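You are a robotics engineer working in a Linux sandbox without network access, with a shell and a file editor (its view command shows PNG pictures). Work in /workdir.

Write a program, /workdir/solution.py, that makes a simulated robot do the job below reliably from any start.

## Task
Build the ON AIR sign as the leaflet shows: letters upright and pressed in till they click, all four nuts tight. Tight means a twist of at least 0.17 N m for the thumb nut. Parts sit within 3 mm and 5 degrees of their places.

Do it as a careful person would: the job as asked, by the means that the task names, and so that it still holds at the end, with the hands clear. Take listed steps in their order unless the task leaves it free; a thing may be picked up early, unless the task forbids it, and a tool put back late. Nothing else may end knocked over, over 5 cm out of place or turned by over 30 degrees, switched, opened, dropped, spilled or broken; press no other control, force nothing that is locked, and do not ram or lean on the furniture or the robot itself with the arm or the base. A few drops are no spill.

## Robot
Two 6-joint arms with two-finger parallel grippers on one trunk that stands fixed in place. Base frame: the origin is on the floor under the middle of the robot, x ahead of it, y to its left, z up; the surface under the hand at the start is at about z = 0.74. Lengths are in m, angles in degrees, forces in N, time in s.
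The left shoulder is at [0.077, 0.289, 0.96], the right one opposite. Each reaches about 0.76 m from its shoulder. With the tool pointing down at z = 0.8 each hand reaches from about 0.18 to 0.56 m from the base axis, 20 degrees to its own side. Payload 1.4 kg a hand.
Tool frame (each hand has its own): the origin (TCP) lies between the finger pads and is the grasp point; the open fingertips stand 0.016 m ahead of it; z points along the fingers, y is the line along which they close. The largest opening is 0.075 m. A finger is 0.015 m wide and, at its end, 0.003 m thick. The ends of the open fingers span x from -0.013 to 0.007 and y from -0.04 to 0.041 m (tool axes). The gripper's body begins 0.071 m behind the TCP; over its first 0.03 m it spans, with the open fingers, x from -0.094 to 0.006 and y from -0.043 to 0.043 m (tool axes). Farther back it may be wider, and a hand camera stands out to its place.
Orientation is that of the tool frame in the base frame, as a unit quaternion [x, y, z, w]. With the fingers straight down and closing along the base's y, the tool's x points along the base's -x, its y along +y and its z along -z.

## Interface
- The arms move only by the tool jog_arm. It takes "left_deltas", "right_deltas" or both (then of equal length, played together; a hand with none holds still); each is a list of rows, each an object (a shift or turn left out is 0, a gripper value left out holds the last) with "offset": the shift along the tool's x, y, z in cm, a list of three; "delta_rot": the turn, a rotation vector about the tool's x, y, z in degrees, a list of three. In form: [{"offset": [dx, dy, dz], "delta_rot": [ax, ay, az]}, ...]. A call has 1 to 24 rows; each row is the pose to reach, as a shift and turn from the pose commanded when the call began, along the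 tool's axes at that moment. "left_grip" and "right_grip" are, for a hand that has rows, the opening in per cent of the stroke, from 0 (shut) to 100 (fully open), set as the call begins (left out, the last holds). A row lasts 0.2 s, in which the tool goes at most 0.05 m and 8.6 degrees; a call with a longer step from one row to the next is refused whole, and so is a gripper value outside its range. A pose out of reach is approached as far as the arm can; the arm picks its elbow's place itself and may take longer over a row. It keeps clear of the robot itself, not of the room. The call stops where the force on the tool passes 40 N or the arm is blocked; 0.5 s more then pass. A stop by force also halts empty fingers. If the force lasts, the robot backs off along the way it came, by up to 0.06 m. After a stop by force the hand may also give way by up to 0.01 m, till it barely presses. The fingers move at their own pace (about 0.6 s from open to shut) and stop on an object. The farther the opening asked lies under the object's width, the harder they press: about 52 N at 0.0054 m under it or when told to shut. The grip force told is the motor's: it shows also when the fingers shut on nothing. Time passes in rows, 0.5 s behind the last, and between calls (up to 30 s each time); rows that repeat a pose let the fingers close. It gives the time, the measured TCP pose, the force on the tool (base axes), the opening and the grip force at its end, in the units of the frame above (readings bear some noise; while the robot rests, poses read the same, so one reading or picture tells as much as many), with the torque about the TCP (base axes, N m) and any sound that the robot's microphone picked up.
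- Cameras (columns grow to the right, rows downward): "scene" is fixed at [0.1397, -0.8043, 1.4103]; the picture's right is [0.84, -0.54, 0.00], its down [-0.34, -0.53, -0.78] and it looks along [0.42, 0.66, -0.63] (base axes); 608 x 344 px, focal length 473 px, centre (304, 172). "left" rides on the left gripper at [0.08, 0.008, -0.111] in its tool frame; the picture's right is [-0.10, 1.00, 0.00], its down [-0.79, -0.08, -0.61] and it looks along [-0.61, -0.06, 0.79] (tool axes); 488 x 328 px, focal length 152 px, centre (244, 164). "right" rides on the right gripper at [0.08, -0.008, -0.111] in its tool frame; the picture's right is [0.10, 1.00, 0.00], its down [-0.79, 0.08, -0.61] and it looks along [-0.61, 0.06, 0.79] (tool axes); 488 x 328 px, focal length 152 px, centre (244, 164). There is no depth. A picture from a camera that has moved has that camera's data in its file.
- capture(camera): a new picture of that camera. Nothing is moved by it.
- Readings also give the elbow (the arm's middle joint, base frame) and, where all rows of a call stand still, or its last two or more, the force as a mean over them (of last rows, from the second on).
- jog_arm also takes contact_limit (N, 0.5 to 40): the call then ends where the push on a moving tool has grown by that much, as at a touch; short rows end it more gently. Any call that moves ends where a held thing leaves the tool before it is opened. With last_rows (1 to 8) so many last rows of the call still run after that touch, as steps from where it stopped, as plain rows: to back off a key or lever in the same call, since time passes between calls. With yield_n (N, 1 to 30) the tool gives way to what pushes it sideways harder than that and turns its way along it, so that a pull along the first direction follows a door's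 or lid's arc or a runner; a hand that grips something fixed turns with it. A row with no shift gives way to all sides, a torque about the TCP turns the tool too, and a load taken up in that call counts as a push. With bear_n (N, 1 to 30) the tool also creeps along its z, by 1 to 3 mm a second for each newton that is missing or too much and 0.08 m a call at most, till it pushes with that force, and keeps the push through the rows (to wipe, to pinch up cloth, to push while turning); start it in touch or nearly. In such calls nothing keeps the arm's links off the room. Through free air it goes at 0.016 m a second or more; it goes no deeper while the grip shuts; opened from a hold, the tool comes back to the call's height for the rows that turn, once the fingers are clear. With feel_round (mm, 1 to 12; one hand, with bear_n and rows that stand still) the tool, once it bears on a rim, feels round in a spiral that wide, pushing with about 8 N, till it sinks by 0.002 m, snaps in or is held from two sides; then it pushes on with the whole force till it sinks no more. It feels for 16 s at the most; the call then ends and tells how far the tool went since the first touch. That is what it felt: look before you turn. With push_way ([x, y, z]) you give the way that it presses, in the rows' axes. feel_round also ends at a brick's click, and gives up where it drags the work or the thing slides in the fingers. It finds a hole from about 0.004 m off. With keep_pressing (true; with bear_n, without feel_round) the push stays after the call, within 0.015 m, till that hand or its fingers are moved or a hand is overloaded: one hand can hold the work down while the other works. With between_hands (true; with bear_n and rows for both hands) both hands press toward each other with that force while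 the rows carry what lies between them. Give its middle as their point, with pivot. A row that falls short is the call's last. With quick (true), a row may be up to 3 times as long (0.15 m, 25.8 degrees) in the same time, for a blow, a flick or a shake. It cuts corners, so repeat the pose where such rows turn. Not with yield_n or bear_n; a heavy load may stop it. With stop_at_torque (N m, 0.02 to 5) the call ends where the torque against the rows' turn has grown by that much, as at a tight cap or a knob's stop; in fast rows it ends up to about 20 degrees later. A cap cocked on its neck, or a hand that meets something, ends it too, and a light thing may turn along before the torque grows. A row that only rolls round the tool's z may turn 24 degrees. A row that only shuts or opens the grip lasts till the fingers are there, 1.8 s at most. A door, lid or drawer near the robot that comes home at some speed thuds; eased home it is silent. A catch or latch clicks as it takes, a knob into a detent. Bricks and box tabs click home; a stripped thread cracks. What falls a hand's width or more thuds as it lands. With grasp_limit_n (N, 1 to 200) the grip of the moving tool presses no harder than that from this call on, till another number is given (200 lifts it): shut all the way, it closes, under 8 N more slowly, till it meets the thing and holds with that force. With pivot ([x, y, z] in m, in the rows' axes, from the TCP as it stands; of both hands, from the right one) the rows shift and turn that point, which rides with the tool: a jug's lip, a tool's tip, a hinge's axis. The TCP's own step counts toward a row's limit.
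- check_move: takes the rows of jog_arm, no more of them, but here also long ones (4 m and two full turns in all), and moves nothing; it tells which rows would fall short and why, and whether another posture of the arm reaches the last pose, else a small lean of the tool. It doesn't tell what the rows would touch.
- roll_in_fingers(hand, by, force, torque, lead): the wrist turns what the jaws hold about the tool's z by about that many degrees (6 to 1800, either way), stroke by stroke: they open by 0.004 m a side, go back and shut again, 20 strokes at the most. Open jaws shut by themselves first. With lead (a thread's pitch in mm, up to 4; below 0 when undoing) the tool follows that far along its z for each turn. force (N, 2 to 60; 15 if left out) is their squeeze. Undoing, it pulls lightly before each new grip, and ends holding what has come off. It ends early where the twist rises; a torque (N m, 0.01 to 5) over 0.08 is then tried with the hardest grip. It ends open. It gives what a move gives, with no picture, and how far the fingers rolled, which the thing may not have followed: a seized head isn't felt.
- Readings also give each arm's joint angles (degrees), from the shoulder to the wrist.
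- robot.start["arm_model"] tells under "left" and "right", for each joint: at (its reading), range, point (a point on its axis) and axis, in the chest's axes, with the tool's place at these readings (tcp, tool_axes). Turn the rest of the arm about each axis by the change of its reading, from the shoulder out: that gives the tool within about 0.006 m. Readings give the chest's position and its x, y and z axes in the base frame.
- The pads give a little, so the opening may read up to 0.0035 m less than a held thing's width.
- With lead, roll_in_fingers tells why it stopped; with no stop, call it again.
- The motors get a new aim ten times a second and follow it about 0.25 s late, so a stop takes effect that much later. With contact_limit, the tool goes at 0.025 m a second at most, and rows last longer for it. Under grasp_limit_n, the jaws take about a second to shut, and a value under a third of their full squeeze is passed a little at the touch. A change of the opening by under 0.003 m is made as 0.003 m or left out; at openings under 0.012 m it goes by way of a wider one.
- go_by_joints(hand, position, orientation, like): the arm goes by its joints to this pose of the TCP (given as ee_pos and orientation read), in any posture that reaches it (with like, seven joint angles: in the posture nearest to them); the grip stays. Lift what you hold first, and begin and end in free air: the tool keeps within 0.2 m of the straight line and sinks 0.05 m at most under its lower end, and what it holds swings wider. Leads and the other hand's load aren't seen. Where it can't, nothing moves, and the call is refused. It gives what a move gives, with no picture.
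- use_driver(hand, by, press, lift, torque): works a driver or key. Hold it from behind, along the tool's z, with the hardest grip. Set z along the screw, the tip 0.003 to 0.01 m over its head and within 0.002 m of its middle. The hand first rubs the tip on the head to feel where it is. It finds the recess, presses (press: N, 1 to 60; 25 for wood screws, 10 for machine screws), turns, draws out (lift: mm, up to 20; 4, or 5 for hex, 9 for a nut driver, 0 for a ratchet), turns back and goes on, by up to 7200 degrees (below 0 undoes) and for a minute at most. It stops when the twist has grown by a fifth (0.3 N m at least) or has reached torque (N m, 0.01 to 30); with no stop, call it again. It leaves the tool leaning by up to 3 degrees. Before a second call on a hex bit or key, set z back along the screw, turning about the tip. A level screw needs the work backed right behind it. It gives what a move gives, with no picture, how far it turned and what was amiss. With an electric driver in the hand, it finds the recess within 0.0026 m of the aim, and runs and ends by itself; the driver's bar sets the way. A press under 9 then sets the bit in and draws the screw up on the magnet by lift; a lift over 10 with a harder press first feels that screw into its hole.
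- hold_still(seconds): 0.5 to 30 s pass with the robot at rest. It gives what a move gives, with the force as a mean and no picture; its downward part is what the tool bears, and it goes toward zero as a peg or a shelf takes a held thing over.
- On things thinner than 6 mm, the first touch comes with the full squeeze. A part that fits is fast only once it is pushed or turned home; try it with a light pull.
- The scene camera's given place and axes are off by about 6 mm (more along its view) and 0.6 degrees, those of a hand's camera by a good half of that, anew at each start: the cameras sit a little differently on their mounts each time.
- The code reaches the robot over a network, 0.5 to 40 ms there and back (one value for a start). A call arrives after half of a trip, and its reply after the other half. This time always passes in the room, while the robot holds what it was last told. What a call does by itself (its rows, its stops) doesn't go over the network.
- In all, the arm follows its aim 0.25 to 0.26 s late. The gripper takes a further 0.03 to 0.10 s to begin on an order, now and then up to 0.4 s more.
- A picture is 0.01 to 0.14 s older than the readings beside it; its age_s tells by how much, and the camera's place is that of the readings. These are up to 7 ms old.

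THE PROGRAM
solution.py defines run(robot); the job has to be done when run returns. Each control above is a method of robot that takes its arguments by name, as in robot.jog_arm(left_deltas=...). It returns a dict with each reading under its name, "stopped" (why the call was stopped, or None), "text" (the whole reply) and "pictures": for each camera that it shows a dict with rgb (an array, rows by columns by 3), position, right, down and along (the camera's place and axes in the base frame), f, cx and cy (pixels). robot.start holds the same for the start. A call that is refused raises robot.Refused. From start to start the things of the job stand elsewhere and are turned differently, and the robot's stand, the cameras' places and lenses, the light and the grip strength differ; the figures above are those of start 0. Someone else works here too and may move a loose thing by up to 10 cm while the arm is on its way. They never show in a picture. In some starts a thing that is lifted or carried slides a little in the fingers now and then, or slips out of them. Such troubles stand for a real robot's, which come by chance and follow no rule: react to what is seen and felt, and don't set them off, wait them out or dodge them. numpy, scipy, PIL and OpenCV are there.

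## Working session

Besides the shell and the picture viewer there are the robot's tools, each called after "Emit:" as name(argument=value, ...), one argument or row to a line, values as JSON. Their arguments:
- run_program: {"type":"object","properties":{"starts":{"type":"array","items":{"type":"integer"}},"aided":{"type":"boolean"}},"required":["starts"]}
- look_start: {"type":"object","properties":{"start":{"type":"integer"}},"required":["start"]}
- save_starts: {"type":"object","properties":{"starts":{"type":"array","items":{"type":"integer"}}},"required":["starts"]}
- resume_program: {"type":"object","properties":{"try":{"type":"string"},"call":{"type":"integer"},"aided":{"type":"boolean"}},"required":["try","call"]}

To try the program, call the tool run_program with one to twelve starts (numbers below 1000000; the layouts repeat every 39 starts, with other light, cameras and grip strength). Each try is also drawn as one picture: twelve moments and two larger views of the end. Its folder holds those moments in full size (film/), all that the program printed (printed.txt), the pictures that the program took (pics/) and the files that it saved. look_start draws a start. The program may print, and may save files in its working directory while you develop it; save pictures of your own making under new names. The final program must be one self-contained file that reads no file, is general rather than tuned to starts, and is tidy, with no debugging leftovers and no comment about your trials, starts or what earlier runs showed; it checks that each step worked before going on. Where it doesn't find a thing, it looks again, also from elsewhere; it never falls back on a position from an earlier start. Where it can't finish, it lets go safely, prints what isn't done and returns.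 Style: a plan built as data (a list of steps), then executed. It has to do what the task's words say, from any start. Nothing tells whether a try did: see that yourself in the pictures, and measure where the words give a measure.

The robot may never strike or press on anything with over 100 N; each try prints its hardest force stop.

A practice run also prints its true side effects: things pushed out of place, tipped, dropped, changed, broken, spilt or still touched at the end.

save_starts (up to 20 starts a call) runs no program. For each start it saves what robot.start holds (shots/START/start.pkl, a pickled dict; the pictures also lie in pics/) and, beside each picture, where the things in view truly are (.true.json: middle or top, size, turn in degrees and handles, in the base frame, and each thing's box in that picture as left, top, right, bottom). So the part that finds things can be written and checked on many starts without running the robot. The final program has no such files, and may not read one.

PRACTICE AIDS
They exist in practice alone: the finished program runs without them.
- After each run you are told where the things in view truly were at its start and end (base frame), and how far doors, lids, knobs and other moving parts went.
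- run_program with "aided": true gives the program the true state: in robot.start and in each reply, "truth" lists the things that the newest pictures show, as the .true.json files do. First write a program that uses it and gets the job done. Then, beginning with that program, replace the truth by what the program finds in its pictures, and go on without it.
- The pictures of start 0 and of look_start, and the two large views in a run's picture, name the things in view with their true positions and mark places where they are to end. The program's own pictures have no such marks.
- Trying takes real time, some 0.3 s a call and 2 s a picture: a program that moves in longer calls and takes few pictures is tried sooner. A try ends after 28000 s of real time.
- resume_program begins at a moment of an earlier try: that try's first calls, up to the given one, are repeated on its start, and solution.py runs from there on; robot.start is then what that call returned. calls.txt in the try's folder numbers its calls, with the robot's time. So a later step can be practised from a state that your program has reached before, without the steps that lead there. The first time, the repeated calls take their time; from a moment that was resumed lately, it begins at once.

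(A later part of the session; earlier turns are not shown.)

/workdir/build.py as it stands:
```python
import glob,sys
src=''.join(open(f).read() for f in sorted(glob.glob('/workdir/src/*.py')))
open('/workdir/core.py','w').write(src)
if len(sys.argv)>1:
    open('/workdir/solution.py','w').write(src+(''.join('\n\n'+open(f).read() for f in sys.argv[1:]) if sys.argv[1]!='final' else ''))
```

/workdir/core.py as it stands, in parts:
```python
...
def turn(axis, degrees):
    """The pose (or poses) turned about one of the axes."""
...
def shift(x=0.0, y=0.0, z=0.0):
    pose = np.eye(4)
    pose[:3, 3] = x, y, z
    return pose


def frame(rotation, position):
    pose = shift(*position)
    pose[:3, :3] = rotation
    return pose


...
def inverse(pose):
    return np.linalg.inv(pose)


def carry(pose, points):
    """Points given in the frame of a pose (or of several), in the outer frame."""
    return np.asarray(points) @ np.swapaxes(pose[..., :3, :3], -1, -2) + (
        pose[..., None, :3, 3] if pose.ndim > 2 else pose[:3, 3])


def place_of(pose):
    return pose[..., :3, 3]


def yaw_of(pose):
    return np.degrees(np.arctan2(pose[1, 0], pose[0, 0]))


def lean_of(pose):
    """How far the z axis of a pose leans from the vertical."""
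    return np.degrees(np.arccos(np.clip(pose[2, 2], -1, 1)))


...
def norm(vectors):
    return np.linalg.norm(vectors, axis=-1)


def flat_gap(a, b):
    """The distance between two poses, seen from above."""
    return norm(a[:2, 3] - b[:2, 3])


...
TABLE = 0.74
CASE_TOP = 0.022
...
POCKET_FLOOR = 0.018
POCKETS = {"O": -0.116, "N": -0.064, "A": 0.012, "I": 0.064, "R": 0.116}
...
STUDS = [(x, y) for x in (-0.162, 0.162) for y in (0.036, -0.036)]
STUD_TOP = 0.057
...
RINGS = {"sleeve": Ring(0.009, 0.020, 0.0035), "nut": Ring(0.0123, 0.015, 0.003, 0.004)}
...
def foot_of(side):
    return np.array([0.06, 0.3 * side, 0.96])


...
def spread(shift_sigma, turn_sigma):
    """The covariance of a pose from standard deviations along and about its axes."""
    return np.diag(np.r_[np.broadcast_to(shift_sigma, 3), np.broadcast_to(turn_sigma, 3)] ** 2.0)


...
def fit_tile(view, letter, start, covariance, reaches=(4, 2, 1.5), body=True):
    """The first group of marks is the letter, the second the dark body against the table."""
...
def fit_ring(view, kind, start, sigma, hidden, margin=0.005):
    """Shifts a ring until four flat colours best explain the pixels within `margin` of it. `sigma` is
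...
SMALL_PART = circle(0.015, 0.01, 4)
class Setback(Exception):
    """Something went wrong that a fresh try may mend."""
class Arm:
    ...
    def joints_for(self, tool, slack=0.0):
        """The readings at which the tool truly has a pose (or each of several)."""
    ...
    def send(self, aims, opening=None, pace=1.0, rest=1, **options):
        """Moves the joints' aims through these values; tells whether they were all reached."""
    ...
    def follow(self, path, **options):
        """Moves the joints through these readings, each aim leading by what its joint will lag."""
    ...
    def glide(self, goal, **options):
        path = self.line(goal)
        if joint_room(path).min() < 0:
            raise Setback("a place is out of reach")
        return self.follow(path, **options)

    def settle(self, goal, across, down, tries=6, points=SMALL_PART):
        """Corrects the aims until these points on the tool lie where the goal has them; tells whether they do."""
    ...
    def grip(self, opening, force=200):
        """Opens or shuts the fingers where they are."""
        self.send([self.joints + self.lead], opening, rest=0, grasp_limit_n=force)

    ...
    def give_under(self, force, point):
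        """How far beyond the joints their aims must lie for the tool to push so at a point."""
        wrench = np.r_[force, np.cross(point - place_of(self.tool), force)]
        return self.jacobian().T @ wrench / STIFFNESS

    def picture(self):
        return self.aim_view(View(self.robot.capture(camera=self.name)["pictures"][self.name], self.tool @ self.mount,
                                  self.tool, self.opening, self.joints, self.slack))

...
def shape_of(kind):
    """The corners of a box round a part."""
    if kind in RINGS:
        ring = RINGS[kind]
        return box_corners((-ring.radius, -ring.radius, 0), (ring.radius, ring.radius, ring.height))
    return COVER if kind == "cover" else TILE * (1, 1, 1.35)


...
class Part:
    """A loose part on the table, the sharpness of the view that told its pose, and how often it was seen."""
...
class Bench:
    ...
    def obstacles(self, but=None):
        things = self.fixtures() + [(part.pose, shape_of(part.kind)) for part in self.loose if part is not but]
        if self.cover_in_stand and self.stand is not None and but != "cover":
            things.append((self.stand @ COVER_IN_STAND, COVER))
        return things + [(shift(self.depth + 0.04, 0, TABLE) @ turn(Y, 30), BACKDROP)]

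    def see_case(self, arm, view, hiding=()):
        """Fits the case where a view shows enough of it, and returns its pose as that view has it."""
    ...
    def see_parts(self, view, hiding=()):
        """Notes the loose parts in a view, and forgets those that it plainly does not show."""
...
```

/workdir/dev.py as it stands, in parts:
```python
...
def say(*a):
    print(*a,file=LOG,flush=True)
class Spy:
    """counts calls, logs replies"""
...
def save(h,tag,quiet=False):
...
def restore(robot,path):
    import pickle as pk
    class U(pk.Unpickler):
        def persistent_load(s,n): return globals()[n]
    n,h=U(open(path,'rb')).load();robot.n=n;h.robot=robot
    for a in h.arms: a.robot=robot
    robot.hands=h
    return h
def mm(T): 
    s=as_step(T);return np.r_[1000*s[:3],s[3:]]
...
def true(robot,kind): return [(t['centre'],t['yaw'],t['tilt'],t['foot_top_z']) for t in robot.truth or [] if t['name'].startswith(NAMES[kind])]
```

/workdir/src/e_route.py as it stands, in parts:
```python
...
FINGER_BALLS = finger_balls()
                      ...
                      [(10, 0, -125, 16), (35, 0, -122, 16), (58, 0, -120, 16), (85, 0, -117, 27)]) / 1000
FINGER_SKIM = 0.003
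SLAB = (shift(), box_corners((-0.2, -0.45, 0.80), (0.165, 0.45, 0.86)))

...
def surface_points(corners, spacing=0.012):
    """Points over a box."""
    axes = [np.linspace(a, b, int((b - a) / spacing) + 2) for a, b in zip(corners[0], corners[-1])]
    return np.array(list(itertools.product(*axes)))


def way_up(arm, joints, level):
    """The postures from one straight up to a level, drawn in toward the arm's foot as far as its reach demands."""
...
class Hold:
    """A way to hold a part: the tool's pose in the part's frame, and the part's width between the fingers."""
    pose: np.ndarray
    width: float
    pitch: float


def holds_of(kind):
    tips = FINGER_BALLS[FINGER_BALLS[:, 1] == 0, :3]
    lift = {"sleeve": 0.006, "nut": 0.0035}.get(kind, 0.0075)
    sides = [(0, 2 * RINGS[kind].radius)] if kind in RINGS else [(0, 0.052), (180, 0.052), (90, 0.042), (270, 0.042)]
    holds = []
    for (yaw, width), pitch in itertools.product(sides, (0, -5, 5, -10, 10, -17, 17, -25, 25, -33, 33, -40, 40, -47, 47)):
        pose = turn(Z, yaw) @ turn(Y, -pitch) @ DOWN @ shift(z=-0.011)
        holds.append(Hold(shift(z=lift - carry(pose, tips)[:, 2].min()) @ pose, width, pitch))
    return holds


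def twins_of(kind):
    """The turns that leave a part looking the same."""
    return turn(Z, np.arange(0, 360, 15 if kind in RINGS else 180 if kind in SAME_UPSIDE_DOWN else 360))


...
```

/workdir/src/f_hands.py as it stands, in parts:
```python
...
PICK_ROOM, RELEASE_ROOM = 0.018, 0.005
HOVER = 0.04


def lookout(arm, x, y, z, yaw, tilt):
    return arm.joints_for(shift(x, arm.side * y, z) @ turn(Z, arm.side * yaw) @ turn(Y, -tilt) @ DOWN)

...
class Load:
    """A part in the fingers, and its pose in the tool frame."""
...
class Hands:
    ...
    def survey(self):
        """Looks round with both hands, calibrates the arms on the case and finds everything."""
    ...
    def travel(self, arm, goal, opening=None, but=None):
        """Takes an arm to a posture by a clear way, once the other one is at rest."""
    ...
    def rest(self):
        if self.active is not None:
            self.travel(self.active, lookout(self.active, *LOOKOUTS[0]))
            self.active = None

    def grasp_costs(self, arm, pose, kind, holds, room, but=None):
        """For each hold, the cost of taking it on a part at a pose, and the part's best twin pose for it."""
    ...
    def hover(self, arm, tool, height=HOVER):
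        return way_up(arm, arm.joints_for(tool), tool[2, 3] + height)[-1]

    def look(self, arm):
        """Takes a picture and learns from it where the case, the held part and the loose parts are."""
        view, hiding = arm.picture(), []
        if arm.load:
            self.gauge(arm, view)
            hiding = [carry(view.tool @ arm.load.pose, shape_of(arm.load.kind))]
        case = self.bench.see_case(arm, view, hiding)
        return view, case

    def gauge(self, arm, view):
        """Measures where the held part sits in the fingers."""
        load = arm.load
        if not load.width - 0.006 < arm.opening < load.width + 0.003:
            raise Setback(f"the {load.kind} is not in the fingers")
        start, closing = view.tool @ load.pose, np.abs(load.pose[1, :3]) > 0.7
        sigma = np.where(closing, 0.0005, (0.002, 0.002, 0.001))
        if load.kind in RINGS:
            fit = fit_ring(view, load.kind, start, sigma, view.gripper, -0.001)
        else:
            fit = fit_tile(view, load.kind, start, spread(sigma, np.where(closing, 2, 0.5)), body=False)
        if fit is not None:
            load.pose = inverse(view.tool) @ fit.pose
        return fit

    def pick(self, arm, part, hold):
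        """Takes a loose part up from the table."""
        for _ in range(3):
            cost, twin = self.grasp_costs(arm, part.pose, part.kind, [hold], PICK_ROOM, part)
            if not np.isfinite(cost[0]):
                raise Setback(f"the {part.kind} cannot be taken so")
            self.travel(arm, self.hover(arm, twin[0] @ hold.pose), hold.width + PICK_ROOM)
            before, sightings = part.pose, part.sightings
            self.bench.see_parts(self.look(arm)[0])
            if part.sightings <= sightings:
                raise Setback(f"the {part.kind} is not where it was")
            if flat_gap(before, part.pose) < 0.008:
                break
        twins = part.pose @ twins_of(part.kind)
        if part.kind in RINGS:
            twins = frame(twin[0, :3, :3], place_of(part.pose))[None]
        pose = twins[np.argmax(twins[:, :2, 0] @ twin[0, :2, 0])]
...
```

```bash
cd /workdir
python3 - <<'E'
p='/workdir/src/f_hands.py';s=open(p).read()
i=s.index('    def look(self, arm):')
s=s[:i]+'''    def look(self, arm):
        """Takes a picture, measures the held part and the case in it, and returns it with the case's pose."""
        view = arm.picture()
        if arm.load:
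            self.gauge(arm, view)
        case = self.bench.see_case(arm, view, self.hiding(arm, view))
        return view, self.bench.case if case is None else case

    @staticmethod
    def hiding(arm, view):
        return [carry(view.tool @ arm.load.pose, shape_of(arm.load.kind))] if arm.load else []

    def gauge(self, arm, view):
        """Measures where the held part sits in the fingers."""
        load = arm.load
        if not load.width - 0.006 < arm.opening < load.width + 0.003:
            raise Setback(f"the {load.kind} is not in the fingers")
        start, closing = view.tool @ load.pose, np.abs(load.pose[1, :3]) > 0.7
        sigma = np.where(closing, 0.0005, (0.002, 0.002, 0.0002))
        if load.kind in RINGS:
            fit = fit_ring(view, load.kind, start, sigma, view.gripper, -0.001)
        else:
            fit = fit_tile(view, load.kind, start, spread(sigma, np.where(closing, 1, 0.5)), body=False)
        if fit is not None:
            load.pose = inverse(view.tool) @ fit.pose
        return fit

    def touch_down(self, arm, tool):
        """Goes down to a tool pose, and on until something bears the tool."""
        for depth in (0.004, 0.008, 0.012):
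            arm.glide(shift(z=-depth) @ tool, rest=2)
            if arm.force[2] > TOUCH_FORCE:
                return
        raise Setback("nothing was felt where the table should be")

    def pick(self, arm, part, hold):
        """Takes a loose part up from the table."""
        for _ in range(3):
            cost, twin = self.grasp_costs(arm, part.pose, part.kind, [hold], PICK_ROOM, part)
            if not np.isfinite(cost[0]):
                raise Setback(f"the {part.kind} cannot be taken so")
            self.travel(arm, self.hover(arm, twin[0] @ hold.pose), hold.width + PICK_ROOM)
            before, sightings = part.pose, part.sightings
            view = self.look(arm)[0]
            self.bench.see_parts(view)
            if part.sightings <= sightings:
                raise Setback(f"the {part.kind} is not where it was")
            if flat_gap(before, part.pose) < 0.008:
                break
        twins = part.pose @ twins_of(part.kind)
        if part.kind in RINGS:
            twins = frame(twin[0, :3, :3], place_of(part.pose))[None]
        pose = twins[np.argmax(twins[:, :2, 0] @ twin[0, :2, 0])]
        tool = pose @ hold.pose
        arm.follow(way_up(arm, arm.joints_for(tool), tool[2, 3] + HOVER)[::-1])
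        self.touch_down(arm, shift(z=-hold.lift) @ tool)
        rise = carry(arm.tool, FINGER_FACE)[:, 2].min() + GIVE_PER_NEWTON * arm.force[2] - TABLE
        if rise > 0.008:
            raise Setback(f"a finger came down on something beside the {part.kind}")
        top = carry(pose, (0, 0, shape_of(part.kind)[-1, 2]))
        sight = top - place_of(view.camera)
        pose = shift(*(sight * rise / sight[2])) @ pose
        tool = pose @ hold.pose
        arm.glide(tool)
        arm.settle(tool, 0.003, 0.0018, 4)
        arm.grip(0, GRIP_FORCE)
        self.bench.loose.remove(part)
        arm.load = Load(part.kind, frame(inverse(hold.pose)[:3, :3], place_of(inverse(arm.tool) @ pose) * (1, 0, 1)), hold.width)
        self.look(arm)

    def release(self, arm, room=RELEASE_ROOM):
        """Opens the fingers and lifts them clear."""
        arm.grip(arm.load.width + room)
        arm.load = None
        arm.follow(way_up(arm, arm.joints, arm.tool[2, 3] + 0.03))

    def put_down(self, arm, pose):
        """Sets the held part on the table."""
        self.travel(arm, self.hover(arm, pose @ inverse(arm.load.pose), 0.02))
        self.look(arm)
        tool = pose @ inverse(arm.load.pose)
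        arm.glide(shift(z=0.004) @ tool)
        self.touch_down(arm, tool)
        lying = arm.tool @ arm.load.pose
        arm.glide(arm.tool)
        part = Part(arm.load.kind, shift(*place_of(lying)[:2], TABLE) @ turn(Z, yaw_of(lying)), 0.0)
        self.bench.loose.append(part)
        self.release(arm, PICK_ROOM)
        return part

    def lower(self, arm, seat, lip):
        """Pecks with the held part until it has gone past the lip above its seat. Returns the seat's pose."""
        self.travel(arm, self.hover(arm, self.bench.case @ shift(z=lip) @ seat @ inverse(arm.load.pose), 0.018))
        misses = 0
        for _ in range(24):
            place = self.look(arm)[1] @ seat
            goal = shift(z=lip) @ place @ inverse(arm.load.pose)
            goal = shift(*goal[:2, 0] * NUDGES[misses]) @ goal
            for height in (0.011, 0.004):
                arm.glide(shift(z=height) @ goal)
            errors = carry(arm.tool @ arm.load.pose, SMALL_PART) - carry(goal @ arm.load.pose, SMALL_PART)
            if norm(errors[:, :2]).max() < 0.0013:
                arm.glide(shift(z=-0.006) @ goal, rest=2)
                above = (arm.tool - goal)[2, 3] + GIVE_PER_NEWTON * arm.force[2]
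                if above < -0.002:
                    return place
                misses += 1
                if misses == len(NUDGES):
                    break
            arm.follow(way_up(arm, arm.joints_for(goal), goal[2, 3] + 0.018)[-1:])
        raise Setback(f"the {arm.load.kind} does not go onto its place")

    def direct_ways(self, part, place, holds):
        """The cheapest way for each arm to take a part to a place, as (cost, arm, hold, the place's twin)."""
        ways = []
        for arm in self.arms:
            costs, twins = self.grasp_costs(arm, place, part.kind, holds, RELEASE_ROOM, part)
            costs = costs + [abs(hold.pitch) / 10 for hold in holds]
            useful = np.flatnonzero(np.isfinite(costs))
            if len(useful):
                costs = costs[useful] + self.grasp_costs(arm, part.pose, part.kind, [holds[i] for i in useful], PICK_ROOM, part)[0]
                best = useful[costs.argmin()]
                ways.append((costs.min(), arm, holds[best], twins[best]))
        return min(ways, key=lambda way: way[0], default=(np.inf, None, None, None))

    def relay_way(self, part, place, holds):
        """The cheapest way to take a part to a free spot from which an arm can take it on to a place."""
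        things = [carry(pose, surface_points(corners, 0.02))[:, :2] for pose, corners in self.bench.obstacles(part)[:-1]]
        spots = self.bench.bare[norm(self.bench.bare[:, None] - np.vstack(things)).min(axis=1) > 0.045]
        giver, taker = (min(self.arms, key=lambda arm: norm((place_of(pose) - foot_of(arm.side))[:2])) for pose in (part.pose, place))
        reaches = np.array([norm(spots - foot_of(arm.side)[:2]) for arm in (giver, taker)])
        effort = (30 * (reaches - 0.43).clip(0) + 30 * (0.25 - reaches).clip(0)).sum(axis=0) + norm(spots - part.pose[:2, 3]) + norm(spots - place[:2, 3])
        ways = []
        for _ in range(6):
            spot = spots[effort.argmin()]
            effort = effort + 100 * (norm(spots - spot) < 0.05)
            for yaw in (0,) if part.kind in RINGS else range(0, 360, 45):
                pose = shift(*spot, TABLE) @ turn(Z, yaw)
                cost, *way = self.direct_ways(part, pose, holds_of(part.kind))
                if np.isfinite(cost):
                    before, part.pose = part.pose, pose
                    ways.append((cost + min(self.direct_ways(part, place, holds)[0], 50), *way))
                    part.pose = before
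            if any(way[0] < 8 for way in ways):
                break
        return min(ways, key=lambda way: way[0], default=(np.inf, None, None, None))

    def fetch(self, kind, seat, holds):
        """Picks a part of a kind up so that it can go onto a seat. Returns the arm and the seat's twin for it."""
        for _ in range(4):
            place = self.bench.case @ seat
            parts = sorted((part for part in self.bench.loose if part.kind == kind), key=lambda part: flat_gap(part.pose, place))
            if not parts:
                raise Setback(f"no {kind} is to be seen")
            (cost, arm, hold, twin), part = min(((self.direct_ways(part, place, holds), part) for part in parts), key=lambda pair: pair[0][0])
            for other in parts if cost > 9 else ():
                relay_cost, *relay = self.relay_way(other, place, holds)
                if relay_cost + 4 < cost:
                    self.pick(relay[0], other, relay[1])
                    self.put_down(relay[0], relay[2])
                    break
            else:
                if not np.isfinite(cost):
                    raise Setback(f"no {kind} can be reached")
                twin = inverse(self.bench.case) @ twin
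                self.pick(arm, part, hold)
                return arm, twin
        raise Setback(f"the {kind} cannot be brought to its place")
'''
s=s.replace("HOVER = 0.04\n","""HOVER = 0.04
GRIP_FORCE, TOUCH_FORCE = 35, 2.2
GIVE_PER_NEWTON = 0.00011
NUDGES = (0, 0, 0, 0.001, -0.001, 0.001, -0.001, 0.002, -0.002, 0.003, -0.003)
""")
open(p,'w').write(s)
p='/workdir/src/e_route.py';s=open(p).read()
s=s.replace('''    width: float
    pitch: float
''','''    width: float
    pitch: float
    lift: float
''').replace('''    tips = FINGER_BALLS[FINGER_BALLS[:, 1] == 0, :3]
''','').replace("carry(pose, tips)[:, 2].min()) @ pose, width, pitch))","carry(pose, FINGER_FACE)[:, 2].min()) @ pose, width, pitch, lift))")
s=s.replace("FINGER_SKIM = 0.003\n","FINGER_FACE = FINGER_BALLS[FINGER_BALLS[:, 1] == 0, :3]\nFINGER_SKIM = 0.003\n")
s=s.replace('"""A way to hold a part: the tool\'s pose in the part\'s frame, and the part\'s width between the fingers."""','"""A way to hold a part: the tool\'s pose in the part\'s frame, the part\'s width between the fingers,\n    the tool\'s pitch, and the height of the fingertips above the part\'s foot."""')
open(p,'w').write(s)
E
cat > src/g_steps.py <<'E'


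# ---------------------------------------------------------------------------------------------
# The steps of the leaflet
# ---------------------------------------------------------------------------------------------

def fit_letter(hands, letter):
    """Sets a tile into its pocket and presses it until it clicks."""
    arm, seat = hands.fetch(letter, shift(POCKETS[letter], 0, POCKET_FLOOR), holds_of(letter))
    place = hands.lower(arm, seat, CASE_TOP - POCKET_FLOOR)
    start, clicked = arm.joints, False
    for force in (10, 15, 20, 25, 30, 35, 40):
        arm.send([start + arm.give_under(np.array([0, 0, -force]), place_of(place))], rest=2)
        clicked = "snap" in arm.reply["text"] or "click" in arm.reply["text"]
        if clicked or arm.reply["stopped"]:
            break
    arm.send([start])
    hands.release(arm)
    if not clicked:
        raise Setback(f"the {letter} has not clicked")
    hands.bench.fitted.append((letter, seat))


def fit_sleeve(hands, stud):
    """Slides a sleeve down a stud."""
    arm, seat = hands.fetch("sleeve", shift(*STUDS[stud], CASE_TOP), holds_of("sleeve"))
    place = hands.lower(arm, seat, STUD_TOP - CASE_TOP)
    arm.glide(shift(z=place[2, 3] + 0.002 - (arm.tool @ arm.load.pose)[2, 3]) @ arm.tool)
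    hands.release(arm)
    hands.bench.fitted.append(("sleeve", seat))
E
cat >> dev.py <<'E'
def traced(cls,name,show):
    f=getattr(cls,name)
    def g(*a,**k):
        t=time.time();r=f(*a,**k)
        try: say(name.upper(),show(r,*a),'(%.1fs)'%(time.time()-t))
        except Exception as e: say(name,'show failed',repr(e))
        return r
    setattr(cls,name,g)
def _way(r,h,part,*a): return (part.kind,place_of(part.pose)[:2],round(float(r[0]),1))+((r[1].name,r[2].pitch,r[2].width,place_of(r[3])[:2]) if r[1] else ())
traced(Hands,'relay_way',_way)
def _look(r,h,arm):
    o=[] if r[1] is h.bench.case else ['case',mm(inverse(h.bench.case)@r[1])[[0,1,2,5]]]
    if arm.load:
        T=arm.tool@arm.load.pose;o+=['held',arm.load.kind,1000*place_of(arm.load.pose),'in case',mm(inverse(r[1])@T)[:3],'lean %.1f'%lean_of(T)]
        tr=true(h.robot,arm.load.kind);tc=true(h.robot,'case')
        if tr and tc:
            C=shift(*tc[0][0][:2],TABLE)@turn(Z,yaw_of(r[1]));t=min(tr,key=lambda t:norm(np.array(t[0])-place_of(T)))
            o+=['true',1000*carry(inverse(C),[*t[0][:2],t[3][0]]),t[2]]
    return ' '.join(map(str,o))
traced(Hands,'look',_look)
traced(Hands,'pick',lambda r,h,arm,part,hold:(arm.name,part.kind,hold.pitch,hold.width,mm(hold.pose@arm.load.pose)))
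traced(Hands,'touch_down',lambda r,h,arm,tool:'rise %.1f'%(1000*(carry(arm.tool,FINGER_FACE)[:,2].min()+GIVE_PER_NEWTON*arm.force[2]-TABLE)))
traced(Hands,'lower',lambda r,h,arm,seat,lip:mm(inverse(r)@arm.tool@arm.load.pose))
E
cat > x3.py <<'E'
def run(robot):
    robot=Spy(robot);h=restore(robot,'/workdir/runs/021_start4/ck/survey.pkl');b=h.bench
    for L in 'ONAIR': fit_letter(h,L);save(h,L)
    for i in range(4): fit_sleeve(h,i);save(h,f's{i}')
    h.rest();save(h,'end')
E
python3 build.py dev.py x3.py
```

```text
(no output)
```

Emit:
resume_program(
  try="021_start4",
  call=40,
  aided=true,
)

```text
start 4: the program crashed; ended at 137 s after 68 calls; force stops 1, the hardest at 40 N; side effects: none; picture: runs/026_start4/film.png
truly, at the start (base frame, m): sign case middle [0.37, 0.048, 0.768], turned -90.0 degrees; spacer sleeve middle [0.57, -0.164, 0.75], turned -127.0 degrees; spacer sleeve middle [0.24, -0.082, 0.75], turned -135.0 degrees; spacer sleeve middle [0.554, -0.11, 0.75], turned 138.0 degrees; spacer sleeve middle [0.489, -0.334, 0.75], turned -36.0 degrees; clear cover middle [0.481, 0.023, 0.802], turned -88.0 degrees; red letter tile middle [0.284, 0.444, 0.749], turned 63.0 degrees; orange letter tile middle [0.226, 0.134, 0.749], turned -59.0 degrees; yellow letter tile middle [0.584, 0.132, 0.749], turned 50.0 degrees; green letter tile middle [0.401, 0.443, 0.749], turned -87.0 degrees; blue letter tile middle [0.274, 0.284, 0.749], turned 135.0 degrees; thumb nut middle [0.466, -0.208, 0.747], turned -131.0 degrees; thumb nut middle [0.609, -0.118, 0.747], turned -109.0 degrees; thumb nut middle [0.302, -0.238, 0.747], turned 102.0 degrees; thumb nut middle [0.388, -0.248, 0.747], turned 20.0 degrees; cover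 stand middle [0.481, 0.023, 0.752], turned -88.0 degrees
truly, at the end (base frame, m): sign case middle [0.37, 0.048, 0.768], turned -90.0 degrees; spacer sleeve middle [0.57, -0.164, 0.75], turned -127.0 degrees; spacer sleeve middle [0.24, -0.082, 0.75], turned -135.0 degrees; spacer sleeve middle [0.554, -0.11, 0.75], turned 138.0 degrees; spacer sleeve middle [0.489, -0.334, 0.75], turned -36.0 degrees; clear cover middle [0.481, 0.023, 0.802], turned -88.0 degrees; red letter tile middle [0.369, 0.164, 0.766], turned 91.0 degrees; orange letter tile middle [0.369, 0.112, 0.766], turned -89.0 degrees; yellow letter tile middle [0.575, 0.077, 0.75], turned 51.0 degrees; green letter tile middle [0.401, 0.443, 0.749], turned -87.0 degrees; blue letter tile middle [0.274, 0.284, 0.749], turned 135.0 degrees; thumb nut middle [0.466, -0.208, 0.747], turned -131.0 degrees; thumb nut middle [0.609, -0.118, 0.747], turned -109.0 degrees; thumb nut middle [0.302, -0.238, 0.747], turned 102.0 degrees; thumb nut middle [0.388, -0.248, 0.747], turned 20.0 degrees; cover stand middle [0.481, 0.023, 0.752], turned -88.0 degrees
Traceback (most recent call last):
  File "solution.py", line 1558, in run
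    for L in 'ONAIR': fit_letter(h,L);save(h,L)
                      ~~~~~~~~~~^^^^^
  File "solution.py", line 1461, in fit_letter
    arm, seat = hands.fetch(letter, shift(POCKETS[letter], 0, POCKET_FLOOR), holds_of(letter))
                ~~~~~~~~~~~^^^^^^^^^^^^^^^^^^^^^^^^^^^^^^^^^^^^^^^^^^^^^^^^^^^^^^^^^^^^^^^^^^^
  File "solution.py", line 1443, in fetch
    self.pick(relay[0], other, relay[1])
    ~~~~~~~~~^^^^^^^^^^^^^^^^^^^^^^^^^^^
  File "solution.py", line 1534, in g
    t=time.time();r=f(*a,**k)
                    ~^^^^^^^^
  File "solution.py", line 1326, in pick
    self.travel(arm, self.hover(arm, twin[0] @ hold.pose), hold.width + PICK_ROOM)
    ~~~~~~~~~~~^^^^^^^^^^^^^^^^^^^^^^^^^^^^^^^^^^^^^^^^^^^^^^^^^^^^^^^^^^^^^^^^^^^
  File "solution.py", line 1260, in travel
    raise Setback("the arm was stopped on its way")
<run_path>.Setback: the arm was stopped on its way
```

```bash
cd /workdir && cat runs/026_start4/log.txt | grep -v "^  #" | cut -c1-220; grep -c . runs/026_start4/calls.txt; grep "heard\|stopped" runs/026_start4/log.txt | cut -c1-200
```

```text
LOOK case [ 0.67  1.21 -0.98  0.01] (0.9s)
TOUCH_DOWN rise 0.3 (0.7s)
LOOK held O [ 1.45 -0.07 25.1 ] in case [-400.12  -78.95   -0.3 ] lean 0.4 true [-398.97  -80.32    0.  ] 0 (0.8s)
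PICK ('left', 'O', 0, 0.042, array([-0.07,  1.45, -1.6 ,  0.16,  0.02, -0.06])) (8.9s)
LOOK case [-0.3   0.66 -0.5   0.06] held O [ 1.64 -0.07 25.11] in case [-115.06   -2.35   38.86] lean 0.4 true [-115.05   -2.32   37.  ] 1 (0.6s)
LOOK case [ 0.38  0.21  0.17 -0.01] held O [ 1.71 -0.06 25.11] in case [-116.76    1.09   40.96] lean 0.2 true [-117.      0.58   39.  ] 1 (0.4s)
LOOK case [ 0.47 -0.22  0.21 -0.09] held O [ 1.72 -0.06 25.1 ] in case [-116.08    1.11   41.98] lean 0.1 true [-116.      0.41   40.  ] 1 (0.4s)
LOWER [-0.25 -0.11 -0.39 -0.14 -0.01  0.13] (15.2s)
CHECKPOINT O 71
LOOK case [ 0.05  0.68 -0.15 -0.04] (0.5s)
TOUCH_DOWN rise 1.5 (0.7s)
LOOK held N [-3.13  0.05 24.5 ] in case [ -87.41 -141.68    1.73] lean 0.1 true [ -87.74 -141.94    0.  ] 0 (0.9s)
PICK ('left', 'N', -5, 0.052, array([ 1.95,  0.05, -0.85,  0.04, -0.17, -0.1 ])) (7.2s)
LOOK case [ 0.09  0.21 -0.3   0.08] held N [-3.24  0.02 24.47] in case [-60.27  -0.16  39.06] lean 1.0 true [-61.01  -0.16  37.  ] 0 (0.4s)
LOOK case [0.03 0.32 0.37 0.06] held N [-3.41 -0.01 24.44] in case [-65.05   0.53  39.53] lean 0.7 true [-66.01  -0.12  37.  ] 1 (0.4s)
LOOK case [-0.13  0.39  0.32  0.06] held N [-3.51 -0.02 24.41] in case [-64.89   0.55  39.6 ] lean 0.1 true [-64.99   0.86  37.  ] 1 (0.5s)
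LOOK case [-0.19  0.13  0.48 -0.02] held N [-3.6  -0.04 24.39] in case [-64.32  -0.05  40.31] lean 0.1 true [-65.01  -0.24  38.  ] 1 (0.5s)
LOOK case [ 0.72 -0.6   0.38 -0.15] held N [-3.65 -0.07 24.38] in case [-63.98   1.84  40.97] lean 0.3 true [-63.99   1.61  38.  ] 2 (0.4s)
LOWER [0.54 0.85 0.24 0.3  0.18 0.04] (18.8s)
CHECKPOINT N 107
RELAY_WAY ('A', array([0.59, 0.13]), 7.1, 'left', -5, 0.052, array([0.26, 0.06])) (0.4s)
108
  #68 90.7 jog_ l n=3  [371.  159.2 778.8] F [-0.11, 0.21, 16.3] w 0.041 heard: snap
  #104 129.3 jog_ l n=3  [368.4 100.8 778.4] F [-0.44, 0.99, 22.43] w 0.051 heard: snap
  #108 137.4 jog_ l n=18  [574.5 129.6 817.2] F [1.5, 0.0, -0.3] w 0.057 stopped in row 18 (left hand): the force on the tool passed its limit at 40 N (the readings are from after the stop); the comma
```

```bash
cd /workdir && ls && wc -l src/*.py
```

```text
D.pkl
FE.pkl
S.pkl
__pycache__
a1.py
build.py
c0.py
core.py
dbg.py
dev.py
e1.py
e2.py
f1.py
g0.py
g1.py
g2.py
g3.py
g4.py
g5.py
g6.py
k0.py
kin.py
lay.py
mkshots.py
mont.py
pic.py
pics
r1.py
r2.py
r3.py
r4.py
r5.py
rp.py
runs
s0.py
shots
solution.py
src
start0
t1.py
t2.py
t3.py
t4.py
t5.py
t6.py
tab.py
v
x1.py
x2.py
x3.py
xl.py
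  259 src/a_geometry.py
  433 src/b_vision.py
  221 src/c_arm.py
  132 src/d_bench.py
  126 src/e_route.py
  281 src/f_hands.py
   30 src/g_steps.py
 1482 total
```

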